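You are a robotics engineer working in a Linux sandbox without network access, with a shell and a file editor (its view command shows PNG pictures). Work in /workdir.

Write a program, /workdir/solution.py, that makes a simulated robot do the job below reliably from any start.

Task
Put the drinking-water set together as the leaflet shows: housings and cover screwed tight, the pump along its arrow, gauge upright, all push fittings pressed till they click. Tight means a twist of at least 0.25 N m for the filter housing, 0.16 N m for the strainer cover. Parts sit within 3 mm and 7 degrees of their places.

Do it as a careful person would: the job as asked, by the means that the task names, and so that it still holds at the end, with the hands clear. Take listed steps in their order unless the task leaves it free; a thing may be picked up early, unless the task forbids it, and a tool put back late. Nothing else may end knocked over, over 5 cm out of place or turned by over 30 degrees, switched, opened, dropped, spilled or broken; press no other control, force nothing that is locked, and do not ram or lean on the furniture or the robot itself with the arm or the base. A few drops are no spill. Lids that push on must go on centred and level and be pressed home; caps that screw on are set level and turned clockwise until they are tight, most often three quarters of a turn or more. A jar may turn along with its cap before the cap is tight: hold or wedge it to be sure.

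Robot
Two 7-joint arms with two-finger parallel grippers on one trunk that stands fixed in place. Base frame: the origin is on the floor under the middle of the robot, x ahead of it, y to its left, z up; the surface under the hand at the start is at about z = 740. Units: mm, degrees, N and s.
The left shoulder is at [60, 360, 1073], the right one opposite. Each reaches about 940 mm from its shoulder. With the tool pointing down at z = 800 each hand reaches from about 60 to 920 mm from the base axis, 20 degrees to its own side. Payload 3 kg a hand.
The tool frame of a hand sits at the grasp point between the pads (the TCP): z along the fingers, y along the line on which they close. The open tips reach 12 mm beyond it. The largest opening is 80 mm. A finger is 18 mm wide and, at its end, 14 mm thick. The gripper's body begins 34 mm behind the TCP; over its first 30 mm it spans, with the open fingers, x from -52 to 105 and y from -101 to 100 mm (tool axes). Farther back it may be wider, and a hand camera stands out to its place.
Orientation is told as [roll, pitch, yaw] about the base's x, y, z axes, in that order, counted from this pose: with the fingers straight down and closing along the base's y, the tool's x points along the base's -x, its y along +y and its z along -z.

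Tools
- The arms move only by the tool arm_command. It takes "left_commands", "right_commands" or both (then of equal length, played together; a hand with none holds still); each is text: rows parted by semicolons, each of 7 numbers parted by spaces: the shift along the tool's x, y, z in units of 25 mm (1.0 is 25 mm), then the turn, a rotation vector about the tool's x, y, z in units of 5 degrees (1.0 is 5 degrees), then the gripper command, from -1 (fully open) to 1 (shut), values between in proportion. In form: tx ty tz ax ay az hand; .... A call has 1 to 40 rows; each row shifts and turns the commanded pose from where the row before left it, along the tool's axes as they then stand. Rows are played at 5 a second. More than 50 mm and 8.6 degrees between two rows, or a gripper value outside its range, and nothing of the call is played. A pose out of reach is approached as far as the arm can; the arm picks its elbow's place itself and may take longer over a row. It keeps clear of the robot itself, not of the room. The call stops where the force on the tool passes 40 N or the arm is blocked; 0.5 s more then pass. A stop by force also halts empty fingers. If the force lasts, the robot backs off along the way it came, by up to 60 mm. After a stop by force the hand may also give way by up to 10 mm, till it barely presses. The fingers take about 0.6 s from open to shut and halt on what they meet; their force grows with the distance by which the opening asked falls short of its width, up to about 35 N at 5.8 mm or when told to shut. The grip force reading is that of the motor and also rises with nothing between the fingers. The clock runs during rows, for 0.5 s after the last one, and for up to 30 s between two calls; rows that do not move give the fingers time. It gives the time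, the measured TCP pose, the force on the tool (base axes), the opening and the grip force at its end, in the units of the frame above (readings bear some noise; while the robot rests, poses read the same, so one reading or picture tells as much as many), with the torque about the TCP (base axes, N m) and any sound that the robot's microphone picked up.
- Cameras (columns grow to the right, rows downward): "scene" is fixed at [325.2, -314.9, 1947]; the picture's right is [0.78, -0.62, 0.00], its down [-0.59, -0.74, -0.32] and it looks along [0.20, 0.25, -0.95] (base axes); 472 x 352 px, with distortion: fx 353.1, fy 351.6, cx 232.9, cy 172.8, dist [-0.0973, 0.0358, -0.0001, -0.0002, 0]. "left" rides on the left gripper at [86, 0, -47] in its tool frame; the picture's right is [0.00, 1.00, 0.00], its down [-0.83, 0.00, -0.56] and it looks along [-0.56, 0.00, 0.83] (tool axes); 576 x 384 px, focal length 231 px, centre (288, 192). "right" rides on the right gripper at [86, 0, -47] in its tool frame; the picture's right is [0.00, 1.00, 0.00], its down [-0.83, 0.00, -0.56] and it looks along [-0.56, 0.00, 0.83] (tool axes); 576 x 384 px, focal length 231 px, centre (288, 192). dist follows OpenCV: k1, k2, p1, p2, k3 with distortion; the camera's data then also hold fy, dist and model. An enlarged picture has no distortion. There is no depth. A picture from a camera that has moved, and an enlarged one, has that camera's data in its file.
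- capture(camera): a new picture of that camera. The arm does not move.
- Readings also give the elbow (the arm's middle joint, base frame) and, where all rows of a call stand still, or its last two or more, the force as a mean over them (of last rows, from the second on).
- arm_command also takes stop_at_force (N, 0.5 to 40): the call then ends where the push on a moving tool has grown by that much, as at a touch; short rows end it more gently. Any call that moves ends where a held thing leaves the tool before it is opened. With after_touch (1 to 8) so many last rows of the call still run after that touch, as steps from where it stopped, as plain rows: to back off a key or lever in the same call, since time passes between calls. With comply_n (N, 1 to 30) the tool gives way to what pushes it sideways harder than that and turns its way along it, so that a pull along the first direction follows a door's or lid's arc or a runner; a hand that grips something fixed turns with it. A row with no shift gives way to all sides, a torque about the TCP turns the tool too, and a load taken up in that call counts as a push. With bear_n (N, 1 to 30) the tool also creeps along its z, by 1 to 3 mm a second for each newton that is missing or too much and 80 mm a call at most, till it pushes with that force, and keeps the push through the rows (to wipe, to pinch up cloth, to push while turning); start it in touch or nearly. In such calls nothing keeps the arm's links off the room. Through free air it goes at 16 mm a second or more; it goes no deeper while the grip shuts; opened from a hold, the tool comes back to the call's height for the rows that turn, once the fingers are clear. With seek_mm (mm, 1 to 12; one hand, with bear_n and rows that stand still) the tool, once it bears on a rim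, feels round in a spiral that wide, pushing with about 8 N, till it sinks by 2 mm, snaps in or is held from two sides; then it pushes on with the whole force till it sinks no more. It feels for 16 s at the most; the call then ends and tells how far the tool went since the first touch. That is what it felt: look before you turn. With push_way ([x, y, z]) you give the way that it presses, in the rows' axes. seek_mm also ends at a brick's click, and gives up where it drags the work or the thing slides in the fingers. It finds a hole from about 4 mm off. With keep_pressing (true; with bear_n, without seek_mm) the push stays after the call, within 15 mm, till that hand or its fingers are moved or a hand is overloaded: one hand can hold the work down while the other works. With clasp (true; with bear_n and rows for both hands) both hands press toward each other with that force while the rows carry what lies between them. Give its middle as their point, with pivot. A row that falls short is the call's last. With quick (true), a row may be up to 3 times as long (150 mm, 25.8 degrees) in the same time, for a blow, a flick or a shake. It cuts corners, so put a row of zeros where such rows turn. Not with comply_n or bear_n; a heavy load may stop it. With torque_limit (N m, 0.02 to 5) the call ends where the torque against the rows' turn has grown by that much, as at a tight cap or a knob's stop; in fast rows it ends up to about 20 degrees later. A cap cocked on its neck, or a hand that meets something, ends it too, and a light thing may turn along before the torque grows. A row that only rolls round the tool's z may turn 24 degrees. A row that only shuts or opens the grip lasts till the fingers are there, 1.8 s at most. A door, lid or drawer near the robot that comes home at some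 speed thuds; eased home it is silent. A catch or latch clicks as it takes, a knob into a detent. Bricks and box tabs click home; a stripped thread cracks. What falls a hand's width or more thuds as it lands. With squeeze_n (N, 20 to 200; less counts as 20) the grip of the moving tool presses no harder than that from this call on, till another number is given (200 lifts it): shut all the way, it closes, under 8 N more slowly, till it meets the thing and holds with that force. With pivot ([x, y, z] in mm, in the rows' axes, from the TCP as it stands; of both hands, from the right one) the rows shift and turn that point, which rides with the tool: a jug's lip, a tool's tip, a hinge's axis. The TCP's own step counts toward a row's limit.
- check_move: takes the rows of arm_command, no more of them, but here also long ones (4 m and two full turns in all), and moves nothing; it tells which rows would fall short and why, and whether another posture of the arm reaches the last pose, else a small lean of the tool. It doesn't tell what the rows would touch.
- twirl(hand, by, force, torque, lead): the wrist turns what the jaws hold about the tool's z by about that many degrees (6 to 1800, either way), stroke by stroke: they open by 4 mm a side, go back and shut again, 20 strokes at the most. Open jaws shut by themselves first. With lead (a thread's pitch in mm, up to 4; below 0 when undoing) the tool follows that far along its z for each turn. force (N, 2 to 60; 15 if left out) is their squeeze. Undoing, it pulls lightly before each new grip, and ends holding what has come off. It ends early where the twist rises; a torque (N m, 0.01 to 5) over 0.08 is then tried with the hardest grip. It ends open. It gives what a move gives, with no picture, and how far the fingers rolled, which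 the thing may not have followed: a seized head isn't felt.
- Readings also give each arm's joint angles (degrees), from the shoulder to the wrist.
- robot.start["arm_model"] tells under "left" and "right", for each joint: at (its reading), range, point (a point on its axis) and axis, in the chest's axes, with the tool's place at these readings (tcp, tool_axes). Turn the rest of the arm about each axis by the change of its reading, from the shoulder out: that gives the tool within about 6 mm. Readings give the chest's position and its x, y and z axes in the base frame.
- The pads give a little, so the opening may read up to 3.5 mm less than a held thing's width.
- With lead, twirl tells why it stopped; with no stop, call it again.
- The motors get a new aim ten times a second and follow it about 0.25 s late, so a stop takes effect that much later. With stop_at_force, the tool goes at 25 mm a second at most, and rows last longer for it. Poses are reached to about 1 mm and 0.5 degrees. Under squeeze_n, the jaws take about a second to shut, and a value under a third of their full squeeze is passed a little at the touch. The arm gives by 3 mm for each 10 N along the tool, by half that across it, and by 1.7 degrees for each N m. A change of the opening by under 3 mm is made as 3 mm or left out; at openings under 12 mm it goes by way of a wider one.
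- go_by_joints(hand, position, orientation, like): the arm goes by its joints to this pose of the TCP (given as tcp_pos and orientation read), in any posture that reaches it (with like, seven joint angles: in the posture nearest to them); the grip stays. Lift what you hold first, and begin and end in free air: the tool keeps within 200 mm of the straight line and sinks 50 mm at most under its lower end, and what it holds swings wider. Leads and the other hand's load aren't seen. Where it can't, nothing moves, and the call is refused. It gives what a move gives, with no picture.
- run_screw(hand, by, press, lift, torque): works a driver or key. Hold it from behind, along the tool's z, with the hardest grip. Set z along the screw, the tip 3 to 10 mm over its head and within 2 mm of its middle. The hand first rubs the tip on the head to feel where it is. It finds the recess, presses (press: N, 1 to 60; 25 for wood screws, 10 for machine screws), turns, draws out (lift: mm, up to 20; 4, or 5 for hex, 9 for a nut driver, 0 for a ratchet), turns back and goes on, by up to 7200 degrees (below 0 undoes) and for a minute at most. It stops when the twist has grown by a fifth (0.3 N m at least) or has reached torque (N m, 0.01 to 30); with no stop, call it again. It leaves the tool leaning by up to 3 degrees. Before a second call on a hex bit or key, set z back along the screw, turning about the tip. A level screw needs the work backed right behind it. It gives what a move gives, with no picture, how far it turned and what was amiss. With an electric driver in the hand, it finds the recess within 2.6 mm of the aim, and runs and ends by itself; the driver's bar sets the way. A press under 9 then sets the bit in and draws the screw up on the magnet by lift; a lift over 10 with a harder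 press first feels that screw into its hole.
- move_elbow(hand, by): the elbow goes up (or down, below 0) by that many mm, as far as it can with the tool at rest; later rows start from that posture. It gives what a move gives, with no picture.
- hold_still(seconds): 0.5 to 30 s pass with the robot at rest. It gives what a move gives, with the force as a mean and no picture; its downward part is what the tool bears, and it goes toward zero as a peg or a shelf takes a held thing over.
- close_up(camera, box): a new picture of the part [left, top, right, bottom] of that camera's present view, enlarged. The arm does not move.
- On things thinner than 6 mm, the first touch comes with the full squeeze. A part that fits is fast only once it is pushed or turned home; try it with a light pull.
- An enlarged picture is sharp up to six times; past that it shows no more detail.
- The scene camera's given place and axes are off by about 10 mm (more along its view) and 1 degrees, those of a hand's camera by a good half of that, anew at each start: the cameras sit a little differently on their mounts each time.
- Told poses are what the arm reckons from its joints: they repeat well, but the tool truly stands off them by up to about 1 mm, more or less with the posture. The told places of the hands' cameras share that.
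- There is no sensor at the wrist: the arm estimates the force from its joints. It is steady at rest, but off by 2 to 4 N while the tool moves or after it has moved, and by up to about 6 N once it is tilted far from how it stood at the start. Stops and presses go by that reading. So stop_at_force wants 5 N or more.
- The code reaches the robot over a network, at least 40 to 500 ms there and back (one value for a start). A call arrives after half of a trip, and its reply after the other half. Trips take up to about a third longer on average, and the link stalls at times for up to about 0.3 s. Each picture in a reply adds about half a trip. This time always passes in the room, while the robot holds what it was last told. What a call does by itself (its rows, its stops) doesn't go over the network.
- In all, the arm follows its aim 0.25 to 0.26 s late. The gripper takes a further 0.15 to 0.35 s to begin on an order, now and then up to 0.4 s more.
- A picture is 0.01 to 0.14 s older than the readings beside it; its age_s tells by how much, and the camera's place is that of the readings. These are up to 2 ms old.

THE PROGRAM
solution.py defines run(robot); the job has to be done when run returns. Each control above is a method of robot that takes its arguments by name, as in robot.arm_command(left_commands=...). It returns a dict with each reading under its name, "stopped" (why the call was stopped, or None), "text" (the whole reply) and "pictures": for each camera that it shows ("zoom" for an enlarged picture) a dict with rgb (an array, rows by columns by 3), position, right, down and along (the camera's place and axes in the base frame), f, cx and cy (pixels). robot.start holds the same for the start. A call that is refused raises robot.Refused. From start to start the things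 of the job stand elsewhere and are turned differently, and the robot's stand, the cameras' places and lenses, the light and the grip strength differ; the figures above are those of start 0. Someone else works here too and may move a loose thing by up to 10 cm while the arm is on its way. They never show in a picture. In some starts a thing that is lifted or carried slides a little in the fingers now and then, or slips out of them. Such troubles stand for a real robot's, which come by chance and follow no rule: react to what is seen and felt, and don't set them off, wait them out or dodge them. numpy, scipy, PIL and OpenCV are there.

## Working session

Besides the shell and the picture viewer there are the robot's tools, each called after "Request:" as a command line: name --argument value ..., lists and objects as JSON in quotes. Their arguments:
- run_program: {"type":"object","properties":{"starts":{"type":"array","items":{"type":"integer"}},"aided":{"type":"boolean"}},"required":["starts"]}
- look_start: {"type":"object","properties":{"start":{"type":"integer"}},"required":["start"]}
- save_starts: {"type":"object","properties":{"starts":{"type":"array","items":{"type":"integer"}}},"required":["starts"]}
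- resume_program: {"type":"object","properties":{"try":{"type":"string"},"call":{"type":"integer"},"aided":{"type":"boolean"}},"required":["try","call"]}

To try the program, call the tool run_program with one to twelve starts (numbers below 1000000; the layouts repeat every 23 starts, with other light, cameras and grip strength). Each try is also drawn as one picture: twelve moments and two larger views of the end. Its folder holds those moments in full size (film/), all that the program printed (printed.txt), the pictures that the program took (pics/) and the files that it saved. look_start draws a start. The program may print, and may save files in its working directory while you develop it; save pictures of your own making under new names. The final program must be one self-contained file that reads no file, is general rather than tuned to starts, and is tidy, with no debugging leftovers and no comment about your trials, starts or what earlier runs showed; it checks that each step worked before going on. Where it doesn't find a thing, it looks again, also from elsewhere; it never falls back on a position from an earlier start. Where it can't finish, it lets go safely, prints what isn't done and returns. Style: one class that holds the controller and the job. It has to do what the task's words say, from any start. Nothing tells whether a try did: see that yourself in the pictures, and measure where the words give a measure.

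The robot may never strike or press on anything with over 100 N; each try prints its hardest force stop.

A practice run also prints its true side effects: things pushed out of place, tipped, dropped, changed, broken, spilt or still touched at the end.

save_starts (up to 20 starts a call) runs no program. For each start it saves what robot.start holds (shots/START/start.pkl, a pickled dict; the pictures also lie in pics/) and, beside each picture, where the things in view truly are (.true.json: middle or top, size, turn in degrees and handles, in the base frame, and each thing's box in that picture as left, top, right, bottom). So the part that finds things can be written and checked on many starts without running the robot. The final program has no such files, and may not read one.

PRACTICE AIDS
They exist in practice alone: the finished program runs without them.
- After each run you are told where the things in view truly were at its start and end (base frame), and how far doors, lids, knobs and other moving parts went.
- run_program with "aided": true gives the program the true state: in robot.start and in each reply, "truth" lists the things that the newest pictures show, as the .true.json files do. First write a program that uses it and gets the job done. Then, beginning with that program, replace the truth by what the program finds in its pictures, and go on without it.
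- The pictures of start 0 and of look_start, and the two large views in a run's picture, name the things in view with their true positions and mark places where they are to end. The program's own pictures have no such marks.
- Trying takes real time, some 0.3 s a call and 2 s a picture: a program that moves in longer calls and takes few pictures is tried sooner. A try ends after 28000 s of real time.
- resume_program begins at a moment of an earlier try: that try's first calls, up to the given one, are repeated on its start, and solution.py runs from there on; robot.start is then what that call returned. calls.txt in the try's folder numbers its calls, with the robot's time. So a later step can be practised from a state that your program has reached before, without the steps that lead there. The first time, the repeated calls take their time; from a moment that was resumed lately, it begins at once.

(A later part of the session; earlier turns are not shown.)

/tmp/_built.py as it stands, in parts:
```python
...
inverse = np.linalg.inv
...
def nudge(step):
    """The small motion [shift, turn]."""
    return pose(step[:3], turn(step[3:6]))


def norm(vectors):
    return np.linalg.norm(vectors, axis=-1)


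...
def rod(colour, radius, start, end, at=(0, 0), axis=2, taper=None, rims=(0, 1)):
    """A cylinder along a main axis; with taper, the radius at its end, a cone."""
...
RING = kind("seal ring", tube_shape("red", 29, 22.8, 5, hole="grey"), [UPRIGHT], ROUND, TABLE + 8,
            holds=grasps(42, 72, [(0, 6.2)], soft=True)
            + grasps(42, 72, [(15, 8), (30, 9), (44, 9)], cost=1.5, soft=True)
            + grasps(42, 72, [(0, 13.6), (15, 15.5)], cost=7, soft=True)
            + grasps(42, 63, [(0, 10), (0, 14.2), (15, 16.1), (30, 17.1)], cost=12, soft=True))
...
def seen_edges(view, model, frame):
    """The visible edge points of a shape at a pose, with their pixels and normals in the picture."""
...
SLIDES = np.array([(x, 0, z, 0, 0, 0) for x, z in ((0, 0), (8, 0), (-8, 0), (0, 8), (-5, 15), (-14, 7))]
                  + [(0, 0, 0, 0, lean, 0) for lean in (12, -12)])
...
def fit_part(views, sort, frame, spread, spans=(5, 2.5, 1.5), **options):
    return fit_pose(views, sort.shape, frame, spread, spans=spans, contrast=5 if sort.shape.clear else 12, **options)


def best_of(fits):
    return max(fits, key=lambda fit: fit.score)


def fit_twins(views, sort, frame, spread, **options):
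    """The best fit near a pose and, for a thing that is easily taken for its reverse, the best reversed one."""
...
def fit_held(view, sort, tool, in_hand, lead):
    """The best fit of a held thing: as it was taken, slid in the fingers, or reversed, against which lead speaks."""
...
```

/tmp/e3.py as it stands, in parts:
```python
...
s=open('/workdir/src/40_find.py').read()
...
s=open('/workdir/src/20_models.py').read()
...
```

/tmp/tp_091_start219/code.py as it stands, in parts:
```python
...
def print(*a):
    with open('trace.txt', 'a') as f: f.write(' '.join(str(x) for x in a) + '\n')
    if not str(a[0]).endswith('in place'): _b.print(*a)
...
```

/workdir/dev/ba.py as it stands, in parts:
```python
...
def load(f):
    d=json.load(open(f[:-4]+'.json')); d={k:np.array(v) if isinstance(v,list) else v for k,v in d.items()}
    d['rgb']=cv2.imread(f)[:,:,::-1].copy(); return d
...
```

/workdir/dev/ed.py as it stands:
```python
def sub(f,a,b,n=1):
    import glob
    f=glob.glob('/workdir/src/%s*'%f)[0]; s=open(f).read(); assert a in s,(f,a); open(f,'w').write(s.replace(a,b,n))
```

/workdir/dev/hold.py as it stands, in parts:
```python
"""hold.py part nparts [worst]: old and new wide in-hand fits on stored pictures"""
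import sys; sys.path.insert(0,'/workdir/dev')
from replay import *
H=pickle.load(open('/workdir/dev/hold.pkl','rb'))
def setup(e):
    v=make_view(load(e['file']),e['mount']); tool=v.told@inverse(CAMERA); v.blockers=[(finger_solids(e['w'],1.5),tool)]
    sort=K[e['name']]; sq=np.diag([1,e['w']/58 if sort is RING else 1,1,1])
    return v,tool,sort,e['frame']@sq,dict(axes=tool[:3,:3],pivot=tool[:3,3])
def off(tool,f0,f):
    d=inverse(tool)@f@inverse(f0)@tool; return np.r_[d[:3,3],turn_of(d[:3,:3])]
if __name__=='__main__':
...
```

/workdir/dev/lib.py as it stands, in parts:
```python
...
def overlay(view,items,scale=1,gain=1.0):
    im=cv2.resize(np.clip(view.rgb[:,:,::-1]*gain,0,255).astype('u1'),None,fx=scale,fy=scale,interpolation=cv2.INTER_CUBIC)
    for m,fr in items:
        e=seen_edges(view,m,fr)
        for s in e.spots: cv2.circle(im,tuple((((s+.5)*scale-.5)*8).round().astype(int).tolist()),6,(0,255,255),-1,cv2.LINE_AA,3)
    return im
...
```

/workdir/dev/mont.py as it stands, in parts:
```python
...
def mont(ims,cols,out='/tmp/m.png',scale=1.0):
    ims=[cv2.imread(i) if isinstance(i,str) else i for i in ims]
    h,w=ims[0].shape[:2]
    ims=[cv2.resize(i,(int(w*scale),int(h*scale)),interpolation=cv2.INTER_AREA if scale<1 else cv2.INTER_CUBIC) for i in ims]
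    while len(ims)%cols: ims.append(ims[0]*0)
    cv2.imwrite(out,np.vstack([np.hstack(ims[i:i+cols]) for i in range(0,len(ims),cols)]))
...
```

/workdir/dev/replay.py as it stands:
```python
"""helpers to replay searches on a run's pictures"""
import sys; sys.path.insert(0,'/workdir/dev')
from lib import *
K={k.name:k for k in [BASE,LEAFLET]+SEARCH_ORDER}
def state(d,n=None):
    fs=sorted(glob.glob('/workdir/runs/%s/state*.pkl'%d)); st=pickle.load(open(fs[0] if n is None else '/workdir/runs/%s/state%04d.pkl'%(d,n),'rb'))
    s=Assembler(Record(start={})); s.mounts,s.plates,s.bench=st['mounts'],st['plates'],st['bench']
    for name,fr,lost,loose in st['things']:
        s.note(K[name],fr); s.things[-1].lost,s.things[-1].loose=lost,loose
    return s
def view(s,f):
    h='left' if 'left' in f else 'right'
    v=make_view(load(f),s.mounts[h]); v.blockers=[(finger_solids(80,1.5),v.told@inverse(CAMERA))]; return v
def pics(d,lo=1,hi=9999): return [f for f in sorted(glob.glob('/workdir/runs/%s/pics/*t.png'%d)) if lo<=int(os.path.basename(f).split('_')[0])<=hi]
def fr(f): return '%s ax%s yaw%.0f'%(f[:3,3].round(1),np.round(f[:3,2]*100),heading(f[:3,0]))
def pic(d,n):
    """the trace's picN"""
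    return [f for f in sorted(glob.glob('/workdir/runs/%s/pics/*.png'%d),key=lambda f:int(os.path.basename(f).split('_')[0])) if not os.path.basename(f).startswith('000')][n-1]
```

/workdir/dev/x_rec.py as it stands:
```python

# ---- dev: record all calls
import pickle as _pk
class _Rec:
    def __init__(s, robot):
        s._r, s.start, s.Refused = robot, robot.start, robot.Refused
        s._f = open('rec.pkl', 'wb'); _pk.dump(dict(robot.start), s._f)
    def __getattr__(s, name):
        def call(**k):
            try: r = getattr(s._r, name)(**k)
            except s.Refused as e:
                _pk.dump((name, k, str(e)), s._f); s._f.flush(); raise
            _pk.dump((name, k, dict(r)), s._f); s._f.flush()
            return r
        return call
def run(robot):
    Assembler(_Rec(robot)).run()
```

```bash
cd /workdir; python3 - <<'E'
import sys; sys.path.insert(0,'dev')
from ed import sub
sub('20','''    solids = [rod("black", 11.4, 0, 3, rims=(0,)), rod("steel", 11.4, 3, 31, rims=()),
              rod("black", 11.4, 31, 34, rims=(1,))]
''','''    solids = [rod("black", 11.4, 0, 3, rims=(0,)), rod("steel", 11.4, 3, 31), rod("black", 11.4, 31, 34, rims=(1,))]
''')
E
cat > /tmp/m2.py <<'E'
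import sys; sys.path.insert(0,'/workdir/dev')
from hold import *
np.set_printoptions(precision=1,suppress=True,linewidth=200)
res=[]
for k,e in list(enumerate(H))[int(sys.argv[1])::2]:
    v,tool,sort,f,o=setup(e)
    firm=fit_twins([v],sort,f,(1.2,0.7,1.2,0.5,1,0.5),spans=(3,2,1.5),guesses=100,**o)[0]
    sk,sls=(1,SLIDES[:3]) if sort is RING else (4,SLIDES)
    sl=best_of(fit_part([v],sort,tool@nudge(sl)@inverse(tool)@f,(5,0.7,5,sk,7,sk),(10,5,2.5,1.5),guesses=1500,**o) for sl in sls)
    res.append((k,firm.score,sl.score,len(seen_edges(v,sort.shape,firm.frame).points),len(seen_edges(v,sort.shape,sl.frame).points),firm.frame,sl.frame,off(tool,f,sl.frame)))
pickle.dump(res,open('/tmp/m2_%s.pkl'%sys.argv[1],'wb'))
E
export OMP_NUM_THREADS=1; time (python3 /tmp/m2.py 0 & python3 /tmp/m2.py 1; wait); cat > /tmp/m3.py <<'E'
import sys; sys.path.insert(0,'/workdir/dev')
from hold import *
np.set_printoptions(precision=0,suppress=True,linewidth=200)
R=sorted(pickle.load(open('/tmp/m2_0.pkl','rb'))+pickle.load(open('/tmp/m2_1.pkl','rb')),key=lambda r:r[0]); ims=[]
for k,a,b,na,nb,fa,fb,o in R:
    e=H[k]
    if b>a+0.055 and b>0.3 and not e['file'].split('/')[-3].startswith('074'):
        print(len(ims),e['file'].split('/')[-3],e['name'][:14],'%.2f %.2f n%d/%d'%(a,b,na,nb),o)
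        v,tool,sort,f,_=setup(e); im=overlay(v,[(sort.shape,fb)],1,1.3); cv2.putText(im,str(len(ims)),(5,40),0,1.4,(0,0,255),3); ims.append(im)
pickle.dump(ims,open('/tmp/ims.pkl','wb'))
E
python3 /tmp/m3.py
```

```text
0 063_start49 filter housing 0.40 0.46 n523/525 [-1.  0. -1. -0.  1.  2.]
1 070_start48 seal ring 0.52 0.59 n188/178 [-5. -1.  3. -0.  5. -1.]
2 070_start50 seal ring 0.58 0.66 n181/179 [-1.  0. -0. -1.  1. -1.]
3 070_start50 pump 0.24 0.43 n526/542 [-0. -1.  6.  1. -4. -3.]
4 070_start50 green hose tai 0.40 0.68 n276/308 [-0. -1.  1. -1. -1.  8.]
5 070_start51 white cartridg 0.55 0.71 n174/178 [-0.  0. -0.  0.  1.  0.]
6 070_start53 seal ring 0.48 0.57 n184/185 [-0. -1. -1. -1.  1. -1.]
7 070_start53 strainer cover 0.51 0.64 n294/260 [-2. -1. -1.  1.  2.  1.]
8 070_start53 link pipe 0.60 0.66 n310/311 [-0.  1.  2.  4. -1.  1.]
9 070_start64 seal ring 0.60 0.66 n183/185 [-1.  1. -1.  1. -1.  2.]
10 070_start64 orange cartrid 0.45 0.88 n127/134 [-7.  0. 12. -0. -0.  1.]
11 070_start64 filter housing 0.45 0.57 n571/574 [ 1. -0.  0. -0. -0.  4.]
12 070_start67 seal ring 0.48 0.59 n184/183 [ 0.  0.  1. -1. -0. -2.]
13 070_start67 filter housing 0.35 0.44 n456/457 [ 0.  0. -1. -2. -1.  3.]
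14 070_start67 blue hose tail 0.40 0.69 n285/297 [-1. -0.  0. -0. 12.  7.]
15 070_start68 seal ring 0.50 0.60 n182/183 [ 0. -0. -0.  1.  4.  1.]
16 072_start68 seal ring 0.52 0.63 n193/193 [ 1.  0. -0. -0. -5.  0.]
17 073_start2 seal ring 0.41 0.70 n191/177 [-5. -1. -1. -0.  1. -0.]
18 073_start5 seal ring 0.18 0.33 n107/110 [ 6.  0. -1.  1.  1.  1.]
19 073_start5 seal ring 0.25 0.34 n15/0 [10. -0. -0.  0.  2.  1.]
20 075_start82 filter housing 0.37 0.49 n418/402 [ 3. -1. -2. -0.  1. -1.]
21 075_start82 pump 0.31 0.51 n548/553 [-2. -0.  6.  0. -2. -4.]
22 075_start85 filter housing 0.38 0.47 n410/416 [-0. -0.  1.  0. -0. -1.]
23 075_start87 seal ring 0.51 0.62 n184/182 [-0. -1. -2.  1.  1.  1.]
24 075_start90 seal ring 0.48 0.62 n181/185 [ 1.  1. -3.  1.  2.  1.]
25 075_start90 blue hose tail 0.61 0.69 n267/300 [-1.  1. -1.  2.  1.  5.]
26 075_start91 seal ring 0.48 0.73 n171/178 [-2.  0.  5. -0.  4.  0.]
27 075_start91 seal ring 0.58 0.70 n187/188 [ 1. -0.  0. -0. -1.  2.]
28 076_start100 seal ring 0.48 0.57 n186/185 [ 0. -1.  0. -1. -0. -2.]
29 076_start100 strainer cover 0.43 0.57 n351/337 [-15.   0.   6.  -1.   1.  -0.]
30 076_start100 link pipe 0.46 0.65 n302/316 [-3. -2.  1. -4.  4. -4.]
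31 076_start101 seal ring 0.54 0.60 n193/188 [-2.  0. -1. -1.  1. -1.]
32 076_start101 seal ring 0.57 0.63 n195/193 [-1.  1. -0. -0.  1.  0.]
33 076_start101 green hose tai 0.45 0.72 n243/292 [-1.  1.  0. -1.  2.  6.]
34 076_start102 pump 0.39 0.68 n493/469 [ 0.  0.  2.  5. -2. -5.]
35 076_start105 pump 0.32 0.42 n553/553 [-2. -0.  5. -2.  0.  2.]
36 076_start106 seal ring 0.57 0.64 n187/189 [ 1.  1. -0.  0. -0.  2.]
37 076_start106 filter housing 0.44 0.50 n424/430 [-1. -0.  2. -2. -0. -0.]
38 076_start106 strainer mesh 0.59 0.69 n79/67 [ -2.  -1.   2.   1. -12.  -1.]
39 076_start107 filter housing 0.26 0.51 n525/516 [-1. -1.  2. -7. -0.  5.]
40 076_start107 link pipe 0.53 0.63 n307/313 [-0. -1.  1. -4.  3. -3.]
41 076_start107 link pipe 0.39 0.63 n326/306 [  1.   0.   2.  -1. -12.   0.]
42 076_start107 link pipe 0.54 0.64 n324/320 [-1.  1.  2.  3.  1.  3.]
43 076_start109 pump 0.33 0.48 n532/535 [ 1.  0.  4.  1. -5.  0.]
44 076_start109 blue hose tail 0.47 0.60 n270/268 [-1. -1.  3.  2.  5.  0.]
45 076_start111 filter housing 0.39 0.52 n511/509 [1. 0. 3. 0. 1. 0.]
46 076_start111 strainer mesh 0.74 0.81 n107/101 [-2.  1.  2. -1. -1. -1.]
47 076_start111 link pipe 0.59 0.65 n310/319 [-0.  1.  0.  3. -0.  2.]
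48 076_start98 filter housing 0.28 0.57 n579/561 [ 4.  0.  8. -3.  0.  5.]
49 076_start98 seal ring 0.53 0.62 n185/184 [-2. -1. -2.  0.  1. -0.]
50 076_start98 strainer mesh 0.67 0.73 n110/115 [-10.  -0.   7.   0.  10.   0.]
51 078_start117 seal ring 0.59 0.65 n187/185 [-1.  1.  0. -1.  1. -1.]
52 078_start119 seal ring 0.53 0.58 n179/179 [ 0.  0.  0. -1.  0. -2.]
53 078_start119 seal ring 0.54 0.60 n180/181 [-0. -0.  0. -1.  2. -2.]
54 078_start119 pump 0.37 0.56 n539/547 [-3. -1.  5. -1.  1.  4.]
55 078_start119 green hose tai 0.26 0.45 n299/292 [-2.  1.  0. -5. 12.  3.]
56 078_start133 filter housing 0.45 0.58 n579/575 [-2.  0.  2. -3. -0.  0.]
57 078_start133 link pipe 0.56 0.64 n320/331 [ 0. -2.  1. -4.  1. -5.]
58 078_start137 strainer mesh 0.73 0.79 n64/64 [ -2.  -0.   4.   1. -11.   1.]
59 079_start120 seal ring 0.54 0.61 n185/183 [-0. -0. -1. -1.  2. -1.]
60 079_start121 filter housing 0.41 0.54 n550/573 [ 7.  0.  3. -1. -0.  2.]
61 079_start121 seal ring 0.53 0.62 n184/182 [ 0. -0. -2. -0.  2. -0.]
62 079_start121 white cartridg 0.36 0.75 n151/139 [-8.  0. 11. -0.  3.  0.]
63 079_start121 black cartridg 0.43 0.75 n125/145 [-5. -0. 15.  0. -1. -0.]
64 079_start121 black cartridg 0.69 0.82 n120/117 [-2. -1. -0. -1.  0.  1.]
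65 079_start124 green hose tai 0.58 0.64 n294/295 [ -1.  -0.   2.  -2. -12.   2.]
66 079_start127 strainer mesh 0.65 0.71 n115/115 [-1.  0.  1. -0.  1.  0.]
67 079_start135 seal ring 0.52 0.63 n181/181 [ 1.  1. -0.  1.  1.  2.]
68 079_start136 seal ring 0.55 0.60 n191/193 [ 0.  0.  0.  0. -0.  2.]
69 079_start136 filter housing 0.24 0.32 n405/591 [-8.  1. 17. -3. -2. -1.]
70 079_start136 blue hose tail 0.51 0.66 n241/287 [ 1.  0. -0.  0. -2.  5.]
71 079_start160 seal ring 0.56 0.63 n183/183 [ 1. -1. -1.  0. -0. -0.]
72 079_start160 link pipe 0.27 0.59 n235/253 [ 1. -1.  2. -6. -4.  3.]
real	3m10.434s
user	5m51.639s
sys	0m7.116s
```

```bash
cd /workdir; grep -n "^SLIDES" -B1 -A2 src/*.py; python3 - <<'E'
import sys; sys.path.insert(0,'dev')
from ed import sub
sub('40','''    slid = best_of(fit_part([view], sort, tool @ nudge(slide) @ in_hand, (5, 0.7, 5, skew, 7, skew),
                            spans=(10, 5, 2.5, 1.5), guesses=1500, **options) for slide in slides)
    return (firm[0], slid, firm[-1])[np.argmax([firm[0].score, slid.score - 0.055, firm[-1].score - 0.04 - lead])]
''','''    slid = [fit_part([view], sort, tool @ nudge(slide) @ in_hand, (5, 0.7, 5, skew, 7, skew),
                     spans=(10, 5, 2.5, 1.5), guesses=1500, **options) for slide in slides]
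    marks = [fit.score * (0.92 - 0.008 * norm(slide + fit.values)) for slide, fit in zip(slides, slid)]
    return [firm[0], firm[-1], *slid][np.argmax([firm[0].score, firm[-1].score - 0.04 - lead, *marks])]
''')
E
cat > /tmp/m4.py <<'E'
import sys; sys.path.insert(0,'/workdir/dev')
from hold import *
np.set_printoptions(precision=0,suppress=True,linewidth=200)
R=sorted(pickle.load(open('/tmp/m2_0.pkl','rb'))+pickle.load(open('/tmp/m2_1.pkl','rb')),key=lambda r:r[0]); ims=[]
for k,a,b,na,nb,fa,fb,o in R:
    e=H[k]
    if b>a+0.02 and b>0.3 and not e['file'].split('/')[-3].startswith('074'):
        v,tool,sort,f,_=setup(e)
        new=fit_held(v,sort,tool,inverse(tool)@f,1.0); old=fb if b>a+0.055 else fa
        if norm(off(tool,old,new.frame))>3.5:
            print(len(ims)//2,e['file'].split('/')[-3],e['name'][:14],'%.2f %.2f %.2f'%(a,b,new.score),off(tool,f,old),off(tool,f,new.frame))
            for fr in (old,new.frame):
                im=overlay(v,[(sort.shape,fr)],1,1.3); cv2.putText(im,str(len(ims)//2),(5,40),0,1.4,(0,0,255),3); ims.append(im[:,100:-100])
mont(ims,4,'/tmp/v2.png',0.9)
E
sed -i 's/d=inverse(tool)@f@inverse(f0)@tool/d=inverse(tool)@f@np.linalg.inv(f0)@tool/' dev/hold.py; python3 /tmp/m4.py
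```

```text
src/40_find.py-7-# Ways in which a thing may have slid or swung between the pads, in the tool's axes.
src/40_find.py:8:SLIDES = np.array([(x, 0, z, 0, 0, 0) for x, z in ((0, 0), (8, 0), (-8, 0), (0, 8), (-5, 15), (-14, 7))]
src/40_find.py-9-                  + [(0, 0, 0, 0, lean, 0) for lean in (12, -12)])
src/40_find.py-10-
0 070_start48 seal ring 0.52 0.59 0.52 [-5. -1.  3. -0.  5. -1.] [-1. -1.  2. -0.  1. -0.]
1 070_start67 blue hose tail 0.40 0.69 0.69 [-1. -0.  0. -0. 12.  7.] [0. 0. 1. 1. 0. 7.]
2 075_start90 blue hose tail 0.61 0.69 0.61 [-1.  1. -1.  2.  1.  5.] [-0.  0. -1. -0. -0.  1.]
3 076_start106 strainer mesh 0.59 0.69 0.68 [ -2.  -1.   2.   1. -12.  -1.] [-3. -1.  1.  1. -0. -1.]
4 076_start111 link pipe 0.59 0.65 0.59 [-0.  1.  0.  3. -0.  2.] [ 0.  0. -0.  1. -0. -0.]
5 076_start98 strainer mesh 0.67 0.73 0.67 [-10.  -0.   7.   0.  10.   0.] [-1. -0. -0. -0.  0. -0.]
6 078_start119 green hose tai 0.26 0.45 0.44 [-2.  1.  0. -5. 12.  3.] [-2.  1.  1. -5.  0.  3.]
7 078_start137 strainer mesh 0.73 0.79 0.73 [ -2.  -0.   4.   1. -11.   1.] [-1. -0. -0.  0. -0.  0.]
8 079_start124 green hose tai 0.58 0.64 0.58 [ -1.  -0.   2.  -2. -12.   2.] [-1. -0.  1. -1.  0.  1.]
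9 079_start136 filter housing 0.24 0.32 0.30 [-8.  1. 17. -3. -2. -1.] [ 4.  1.  8. -2. -1. -1.]
```

View /tmp/v2.png

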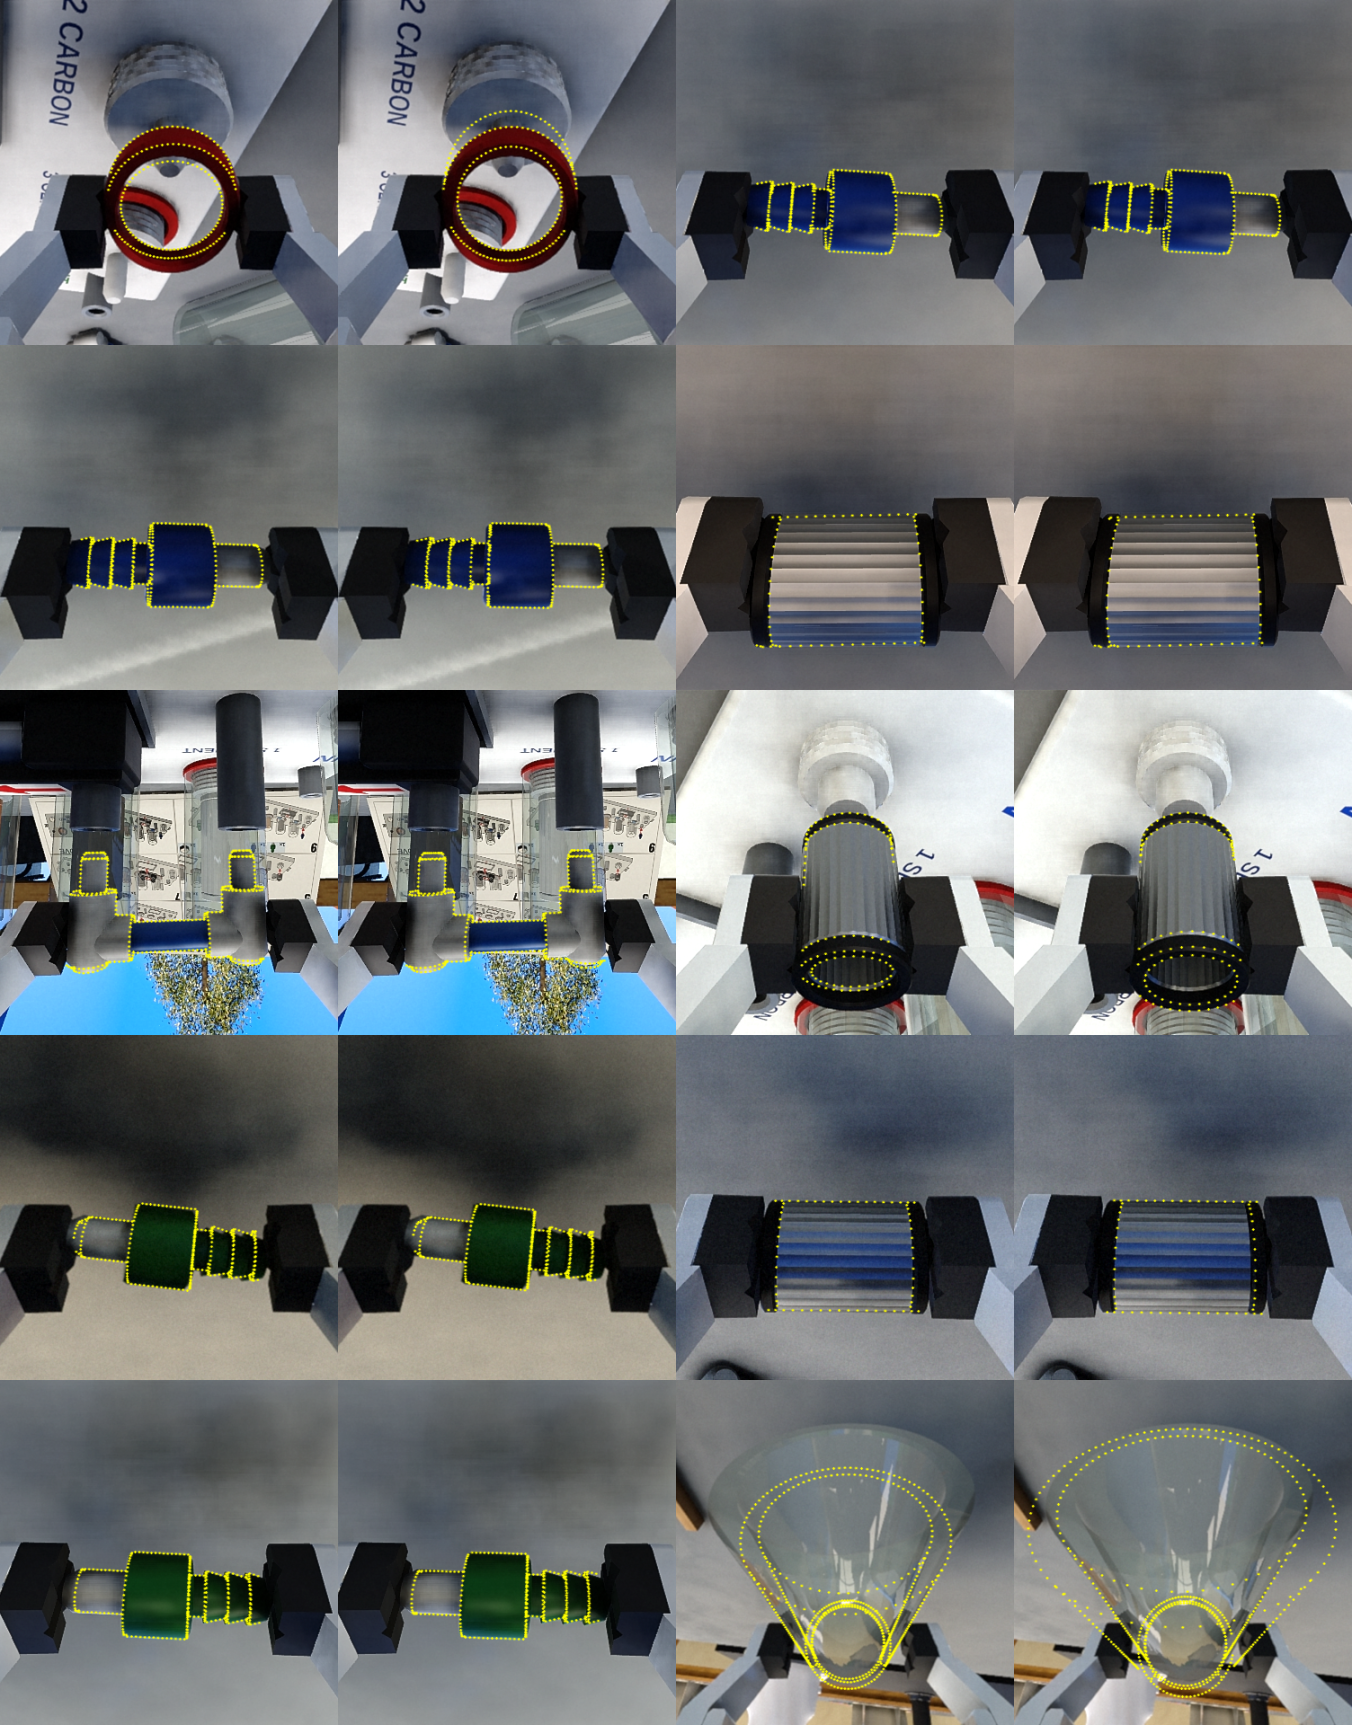

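```bash
cd /tmp/tp_091_start219; python3 - <<'E'
import cv2,glob,numpy as np
fs=sorted(glob.glob('f021_*'),key=lambda f:int(f[5:-4]))
im=[cv2.imread(fs[i]) for i in (0,2)]
cv2.imwrite('/tmp/v1.png',np.hstack(im))
E
sed -n 88,100p trace.txt | cut -c1-200; cd /workdir; sed -n 1,75p src/40_find.py
```

```text
  > set_down t=180 c=79 
    < lower True off [-0.1  0.1 -1. ] F [-1.3  0.3  4.7]
  > seek t=193 c=86 seal ring
looking for the seal ring
    > look_round t=193 c=86 [740.  230.1 740. ]
    match seal ring 0.66 0.47 True [741.1 229.5 744.6] ax[ -0.  -0. 100.] yaw10
    match seal ring 0.88 0.77 True [741.1 229.5 740.1] ax[  0.   0. 100.] yaw0
  < seek False [741.1 229.5 740.1] ax[  0.   0. 100.] yaw0
  > bring t=202 c=92 seal ring left 15h>15h mode 3 cost 3.7 last True from [726.1 395.9 748.9] ax[ -0.   0. 100.] yaw6 to [ 712.3 -138.3  779.5] ax[  0.   0. 100.] yaw-30
      fit pic24  score 0.87 [ 1.4 -0.2 -0.5  0.  -0.1  0. ]
      . arm_command {'squeeze_n': 200} c=103 t=217.1 tcp [727.2 395.8 756.6] F [ 0.9  1.2 -1.1] w 34.3 heard None rolled None STOP None
    < take True [727.5 395.8 748.9] ax[ -0.   0. 100.] yaw6 w 34.3
    fit pic25  score 0.59 [-0.1 -0.9  1.   0.  -0.3  0. ]
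# ---------------------------------------------------------------- finding things

# How far a pose may be off its guess, as shifts and turns: of a camera's mount, a resting thing and a leaning one.
MOUNT_SPREAD, ROUGH, ASKEW = (7, 7, 7, 0.6, 0.6, 0.6), (3, 3, 0.6, 0.2, 0.2, 5), (3, 3, 3, 7, 7, 7)
COLOURS = ["grey", "red", "orange", "wood", "blue", "green", "white", "black", "clear", "paper", "steel"]
GRID_STEP = 3.0
# Ways in which a thing may have slid or swung between the pads, in the tool's axes.
SLIDES = np.array([(x, 0, z, 0, 0, 0) for x, z in ((0, 0), (8, 0), (-8, 0), (0, 8), (-5, 15), (-14, 7))]
                  + [(0, 0, 0, 0, lean, 0) for lean in (12, -12)])


def plan_view(view, height, low, high):
    """The picture as laid on a level, rows along x and columns along y; where it is valid; the points."""
    xs, ys = (np.arange(a, b, GRID_STEP) for a, b in zip(low, high))
    points = np.stack([*np.meshgrid(xs, ys, indexing="ij"), np.full((len(xs), len(ys)), height)], -1)
    spots = pixels(view, points).astype(np.float32)
    valid = in_picture(view, spots) & (cv2.remap(covered(view, view.blockers), spots, None, cv2.INTER_NEAREST) == 0)
    return cv2.remap(view.rgb, spots, None, cv2.INTER_LINEAR), valid, points


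def fill(image, spots, value):
    spots = np.clip(spots, -4000, 4000)
    cv2.fillConvexPoly(image, cv2.convexHull(np.round(spots * 8).astype(np.int32)), value, shift=3)


def covered(view, blockers):
    """The pixels that blockers (solids and their pose) cover."""
    mask = np.zeros(view.rgb.shape[:2], np.uint8)
    for solids, frame in blockers:
        for solid in solids:
            fill(mask, pixels(view, carry(frame, solid.corners)), 1)
    return mask


def find_plate(view):
    """A first guess of the plate's pose, from its pale outline and the dark frame of its tray."""
    plan, valid, points = plan_view(view, PLATE_TOP, (380, -600), (960, 500))
    pale = np.where(valid, np.log(plan.min(2) + 20), np.nan)
    grid = np.stack([*np.meshgrid(*[np.arange(-75, 76) * GRID_STEP] * 2, indexing="ij"), np.zeros((151, 151))], -1)
    rises, best, frame = {}, 0.0, None
    for axis, sign in product((0, 1), (-1, 1)):
        change = np.nan_to_num(np.roll(pale, sign, axis) - np.roll(pale, -sign, axis))
        rises[axis, sign] = cv2.dilate(np.clip(change, 0, 0.15), np.ones((4, 4)))
    for yaw in range(-16, 17, 2):
        score = 0
        for centre, half in (((0, 0), PLATE.solids[0].half[:2]), ((FRONT, 0), (23, 44))):
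            local = (grid @ turn(yaw * Z))[..., :2] - centre
            for (axis, sign), rise in rises.items():
                line = np.abs(sign * local[..., axis] - half[axis]) < GRID_STEP / 2
                line &= np.abs(local[..., 1 - axis]) < half[1 - axis]
                score = score + cv2.filter2D(rise, -1, np.float32(line) / line.sum(), borderType=cv2.BORDER_CONSTANT)
        if score.max() > best:
            best, frame = score.max(), pose(points.reshape(-1, 3)[score.argmax()], turn(yaw * Z))
    return frame


def fit_plate(view, guess):
    """The plate's pose near a rough guess; None if it doesn't show there."""
    fit = fit_pose([view], PLATE, guess, (10, 10, 6, 0.7, 0.7, 1.2), spans=(20, 10, 5, 3), guesses=1500)
    return fit if fit.score > 0.42 else None


def calibrate(views, plate):
    """The plate's pose and the error of a camera's mount, from views of the plate from several sides."""
    good = [(view, fit) for view in views if (fit := fit_plate(view, plate))]
    if len(good) < 3:
        return None

    def arrange(values, view):
        return plate @ nudge(values[:6]), view.told @ nudge(values[6:])

    def misses(values):
        gaps = [carry(inverse(arrange(values, view)[1]) @ arrange(values, view)[0], PLATE.hull[:8])
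                - carry(inverse(view.camera) @ fit.frame, PLATE.hull[:8]) for view, fit in good]
        return np.r_[np.ravel(gaps) / 2, values / spread]
```

View /tmp/v1.png

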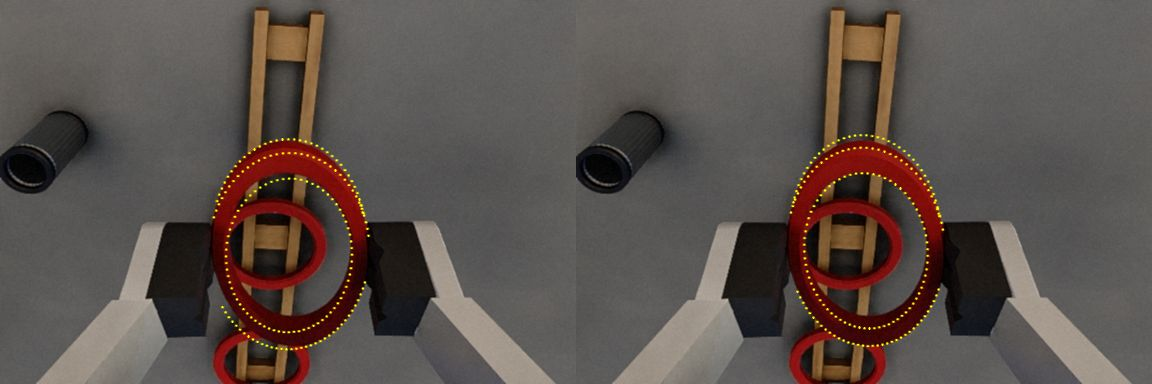

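```bash
cd /workdir; python3 - <<'E'
import sys; sys.path.insert(0,'dev')
from ed import sub
sub('40','skew, slides = (1, SLIDES[:3]) if sort is RING else (4, SLIDES)','skew, slides, doubt = (1, SLIDES[:3], 0.001) if sort is RING else (4, SLIDES, 0.008)')
sub('40','(0.92 - 0.008 * norm','(0.92 - doubt * norm')
E
export OMP_NUM_THREADS=1; ls runs | grep "^091" | xargs -P 2 -I{} sh -c 'python3 dev/tplay.py {} 45 src > /dev/null 2>&1; echo {} $(grep -m1 "match strainer mesh" runs/{}/replay.txt | cut -c22-60) "|" $(grep -m1 "match strainer mesh" /tmp/tp_{}/trace.txt | cut -c22-60)'
```

```text
091_start208 0.76 0.58 True [828.2 278.9 740. ] ax[ | 0.76 0.57 True [828.1 278.8 740. ] ax[
091_start209 0.69 0.55 True [541.4 95.8 740.8] ax[ | 0.69 0.59 True [541.3 95.6 740.9] ax[
091_start210 0.76 0.57 True [833.2 -19.7 740.2] ax[ | 0.76 0.54 True [833.1 -19.7 740. ] ax[
091_start211 0.78 0.60 True [686.7 284.7 740. ] ax[ | 0.78 0.59 True [686.6 284.6 740. ] ax[
091_start212 0.66 0.61 True [847.9 364.6 740. ] ax[ | 0.66 0.58 True [847.9 364.6 740. ] ax[
091_start213 0.72 0.64 True [758.3 237.4 740.7] ax[ | 0.72 0.65 True [758.2 237.3 740.3] ax[
091_start214 0.70 0.63 True [815.3 164.4 740.6] ax[ | 0.70 0.58 True [815.3 164.3 740.1] ax[
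091_start215 0.71 0.67 True [ 590.9 -179.4 740. ] | 0.71 0.65 True [ 590.9 -179.4 740. ]
091_start217 0.70 0.67 True [914.4 141.2 740. ] ax[ | 0.70 0.63 True [914.3 141.2 740. ] ax[
091_start216 0.74 0.57 True [531.5 10.8 740. ] ax[ | 0.74 0.59 True [531.4 10.7 740. ] ax[
091_start218 0.65 0.46 True [794.6 267. 740.3] ax[ | 0.65 0.44 True [794.6 266.9 740.3] ax[
091_start219 0.77 0.56 True [655. 299.5 741.1] ax[ | 0.77 0.55 True [655. 299.5 740.9] ax[
```

```bash
cd /workdir; sed -n 326,366p src/40_find.py; sed -n 274,287p src/70_job.py; sed -n 408,452p runs/091_start211/replay.txt | cut -c1-190 | grep -v "fit pic6[01] "
```

```text
def merit(hit):
    return hit.share + 1.5 * hit.score


def match(views, sort, rests, level, area, askew=False):
    """The pose that colours and edges speak for most, and whether it is beyond doubt; None if nothing fits.

    With askew, the thing may lie on or against another one.
    """
    hits, spread = search(views, sort, rests, level, area, askew), ASKEW if askew else ROUGH
    for hit in hits:
        fit = fit_part(views, sort, hit.frame, spread, (6, 3), guesses=1500 if askew else 100)
        hit.frame, hit.score, hit.askew = fit.frame, fit.score, askew
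        if sort.shape.clear:
            hit.sure = hit.score > 0.2 and hit.share > min(0.45, 0.8 - hit.score)
        else:
            hit.sure = hit.score > 0.31 and hit.share > 0.66 - hit.score
    best = max(hits, key=merit, default=None)
    if best:
        fits = fit_twins(views, sort, best.frame, spread, guesses=100)[:1 + sort.shape.clear]
        best.frame = on_table(sort, max(fits, key=lambda fit: fit.score + 0.02 * fit.frame[2, 2]).frame)
    return best


def find_leaflet(views, plate):
    """The leaflet's pose; it leans somewhere behind the plate."""
    guesses = [plate @ pose((x, y, TABLE - PLATE_TOP), LEAFLET.rests[0])
               for x in range(100, 360, 40) for y in range(-240, 241, 40)]
    fits = (fit_part(views, LEAFLET, guess, (20, 25, 0.1, 0.1, 0.1, 8), (50, 20, 8, 3), guesses=600)
            for guess in guesses)
    return max(fits, key=lambda fit: fit.score + 0.2 * evidence(views, LEAFLET.shape, fit.frame).share)


def set_aside(views, solids, frame):
    """Keeps the pixels of a known thing out of later searches."""
    for view in views:
        view.known.append((solids, frame))
        view.free &= cv2.dilate(covered(view, [(solids, frame)]), np.ones((3, 3))) == 0


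        self.things.append(Record(sort=sort, frame=frame, lost=frame is None, loose=bool(sort.holds),
                                  faint=False, askew=False, lead=0.0, stuck=0, failed=[], doubts=Counter()))

    def best_match(self, views, thing, askew):
        """What speaks most for a thing that rests on the table or, with askew, leans somewhere near its last place."""
        sort, rests, levels, area = thing.sort, thing.sort.rests, {thing.sort.level, TABLE}, self.bench
        if askew:
            leans = [tilt * axis for tilt in (-45, -30, -15, 15, 30, 45) for axis in (Y, X)[:1 + (sort.spins < ROUND)]]
            rests = rests + [turn(lean) @ rest for lean in leans for rest in rests]
            levels, area = (TABLE, PLATE_TOP, PLATE_TOP + 15), thing.frame[:2, 3] + np.array([[-220], [220]])
        hits = (match(views, sort, rests, level, area, askew) for level in levels)
        return max(filter(None, hits), key=merit, default=None)

    def seek(self, thing):
      . arm_command {'squeeze_n': 200} c=619 t=1210.1 tcp [ 710.7 -511.4  790.4] F [ 1.8 -0.2  0. ] w 73.7 heard None rolled None STOP None
    < take True [ 710.8 -511.   740.5] ax[ -1.  -1. 100.] yaw174 w 73.7
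    fit pic53  score 0.37 [-0.2  0.5 -0.2 -0.3 -0.2 -0.2]
    fit pic53  score 0.31 [-0.1  0.4 -0.3 -0.3 -0.1 -0.1]
    fit pic53  score 0.37 [ 0.   0.1 -0.  -0.1 -0.1 -0.2]
    fit pic53  score 0.31 [-0.  -0.2 -0.  -0.1  0.1 -0. ]
    fit pic53  score 0.46 [ 0.2  0.6  2.8  0.6 -3.7  0.3]
    fit pic53  score 0.46 [-7.7  0.6  2.3  0.8 -3.8  0.7]
    fit pic53  score 0.46 [ 8.1  0.6  3.5  0.3 -3.8  0. ]
    fit pic53  score 0.46 [ 0.3  0.3 -4.8 -0.4 -3.6 -0.7]
    fit pic53  score 0.46 [  5.4  -0.2 -11.2  -1.   -3.8  -1.4]
    fit pic53  score 0.46 [14.4  0.5 -3.2  0.3 -3.6 -0.1]
    fit pic53  score 0.42 [ -0.4   0.1   3.   -0.2 -12.9  -2.8]
    fit pic53  score 0.46 [ 0.1  0.5  2.9  0.2  8.2 -0.2]
    fit pic53 plate score 0.54 [ 0.4 -0.2  0.8 -0.   0.  -0. ]
      . arm_command {'stop_at_force': 7} c=628 t=1227.6 tcp [623.7 -49.9 820.7] F [ 0.4  0.  -1.3] w 73.7 heard None rolled None STOP the force on the tool changed by as much as was 
    < lower True off [-0.7 -0.2  2.1] F [ 0.4  0.  -1.3]
  < bring True
    fit pic54  score 0.48 [ 0.5  0.1  0.4 -0.1  2.2 -0.9]
    fit pic54  score 0.41 [ 0.6  0.1  0.4  0.   1.9 -0.6]
    fit pic54  score 0.52 [ 0.2  0.  -0.1  0.1  3.1 -0.8]
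    fit pic54  score 0.41 [ 0.1 -0.  -0.2 -0.1  0.1  0.1]
  < fasten None [-0.9  0.1  1.2]
  > bring t=1231 c=632 pump right 10h>15h mode 58 cost 1.4 last True from [623.7 -49.3 765.5] ax[  9.  -0. 100.] yaw-1 to [624.5 -49.4 765.3] ax[  0.   0. 100.] yaw0
      fit pic55  score 0.46 [-0.8 -1.   1.   0.1 -0.1  0.1]
      fit pic55  score 0.42 [ 0.8 -0.8  0.1  0.  -0.4  1.3]
      fit pic55  score 0.46 [-1.6 -0.2  0.9  0.2 -0.1 -1.2]
      fit pic55  score 0.40 [ 2.   0.1  0.  -0.  -0.3  1.1]
      . arm_command {'squeeze_n': 200} c=642 t=1246.1 tcp [626.9 -50.6 817.4] F [ 0.8 -1.6  1.2] w 73.7 heard None rolled None STOP None
    < take True [623.1 -50.3 766.5] ax[  8.  -1. 100.] yaw-1 w 73.7
    fit pic56  score 0.49 [ 1.4  0.4 -0.2 -0.1 -3.  -0. ]
    fit pic56  score 0.37 [0.6 0.4 0.3 0.1 0.1 0. ]
    fit pic56  score 0.50 [ 0.9  0.1 -0.6 -0.1 -3.1  0. ]
    fit pic56  score 0.43 [ 0.3 -0.   0.3  0.3 -2.5 -0.1]
    fit pic56  score 0.59 [ 1.9  0.2  0.4 -0.4 -6.5 -0.8]
    fit pic56  score 0.59 [-6.1  0.4 -0.6 -0.3 -6.4 -0.7]
    fit pic56  score 0.59 [ 9.8  0.1  1.3 -0.4 -6.5 -0.8]
    fit pic56  score 0.59 [ 2.8  0.2 -7.6 -0.4 -6.5 -0.8]
    fit pic56  score 0.26 [-3.4 -0.4 -2.5 -1.3  8.8  0.2]
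    fit pic56  score 0.59 [16.5 -0.  -5.  -0.4 -6.4 -0.8]
    fit pic56  score 0.58 [  1.9   0.3   0.3  -0.4 -18.4  -0.7]
    fit pic56  score 0.59 [ 1.9  0.2  0.4 -0.4  5.2 -1.1]
    > replan_held t=1251 c=647 grip off [-2.4  0.2 -0.2] [0.5 6.8 1. ]
    < replan_held True
    fit pic57  score 0.60 [-0.3  0.5  0.6  0.1 -1.7 -0.1]
```

```bash
cd /workdir; cat src/*.py dev/x_rec.py > solution.py; python3 -m py_compile solution.py; cp -r src dev/src_092; pgrep -fa tplay
```

```text
(no output)
```

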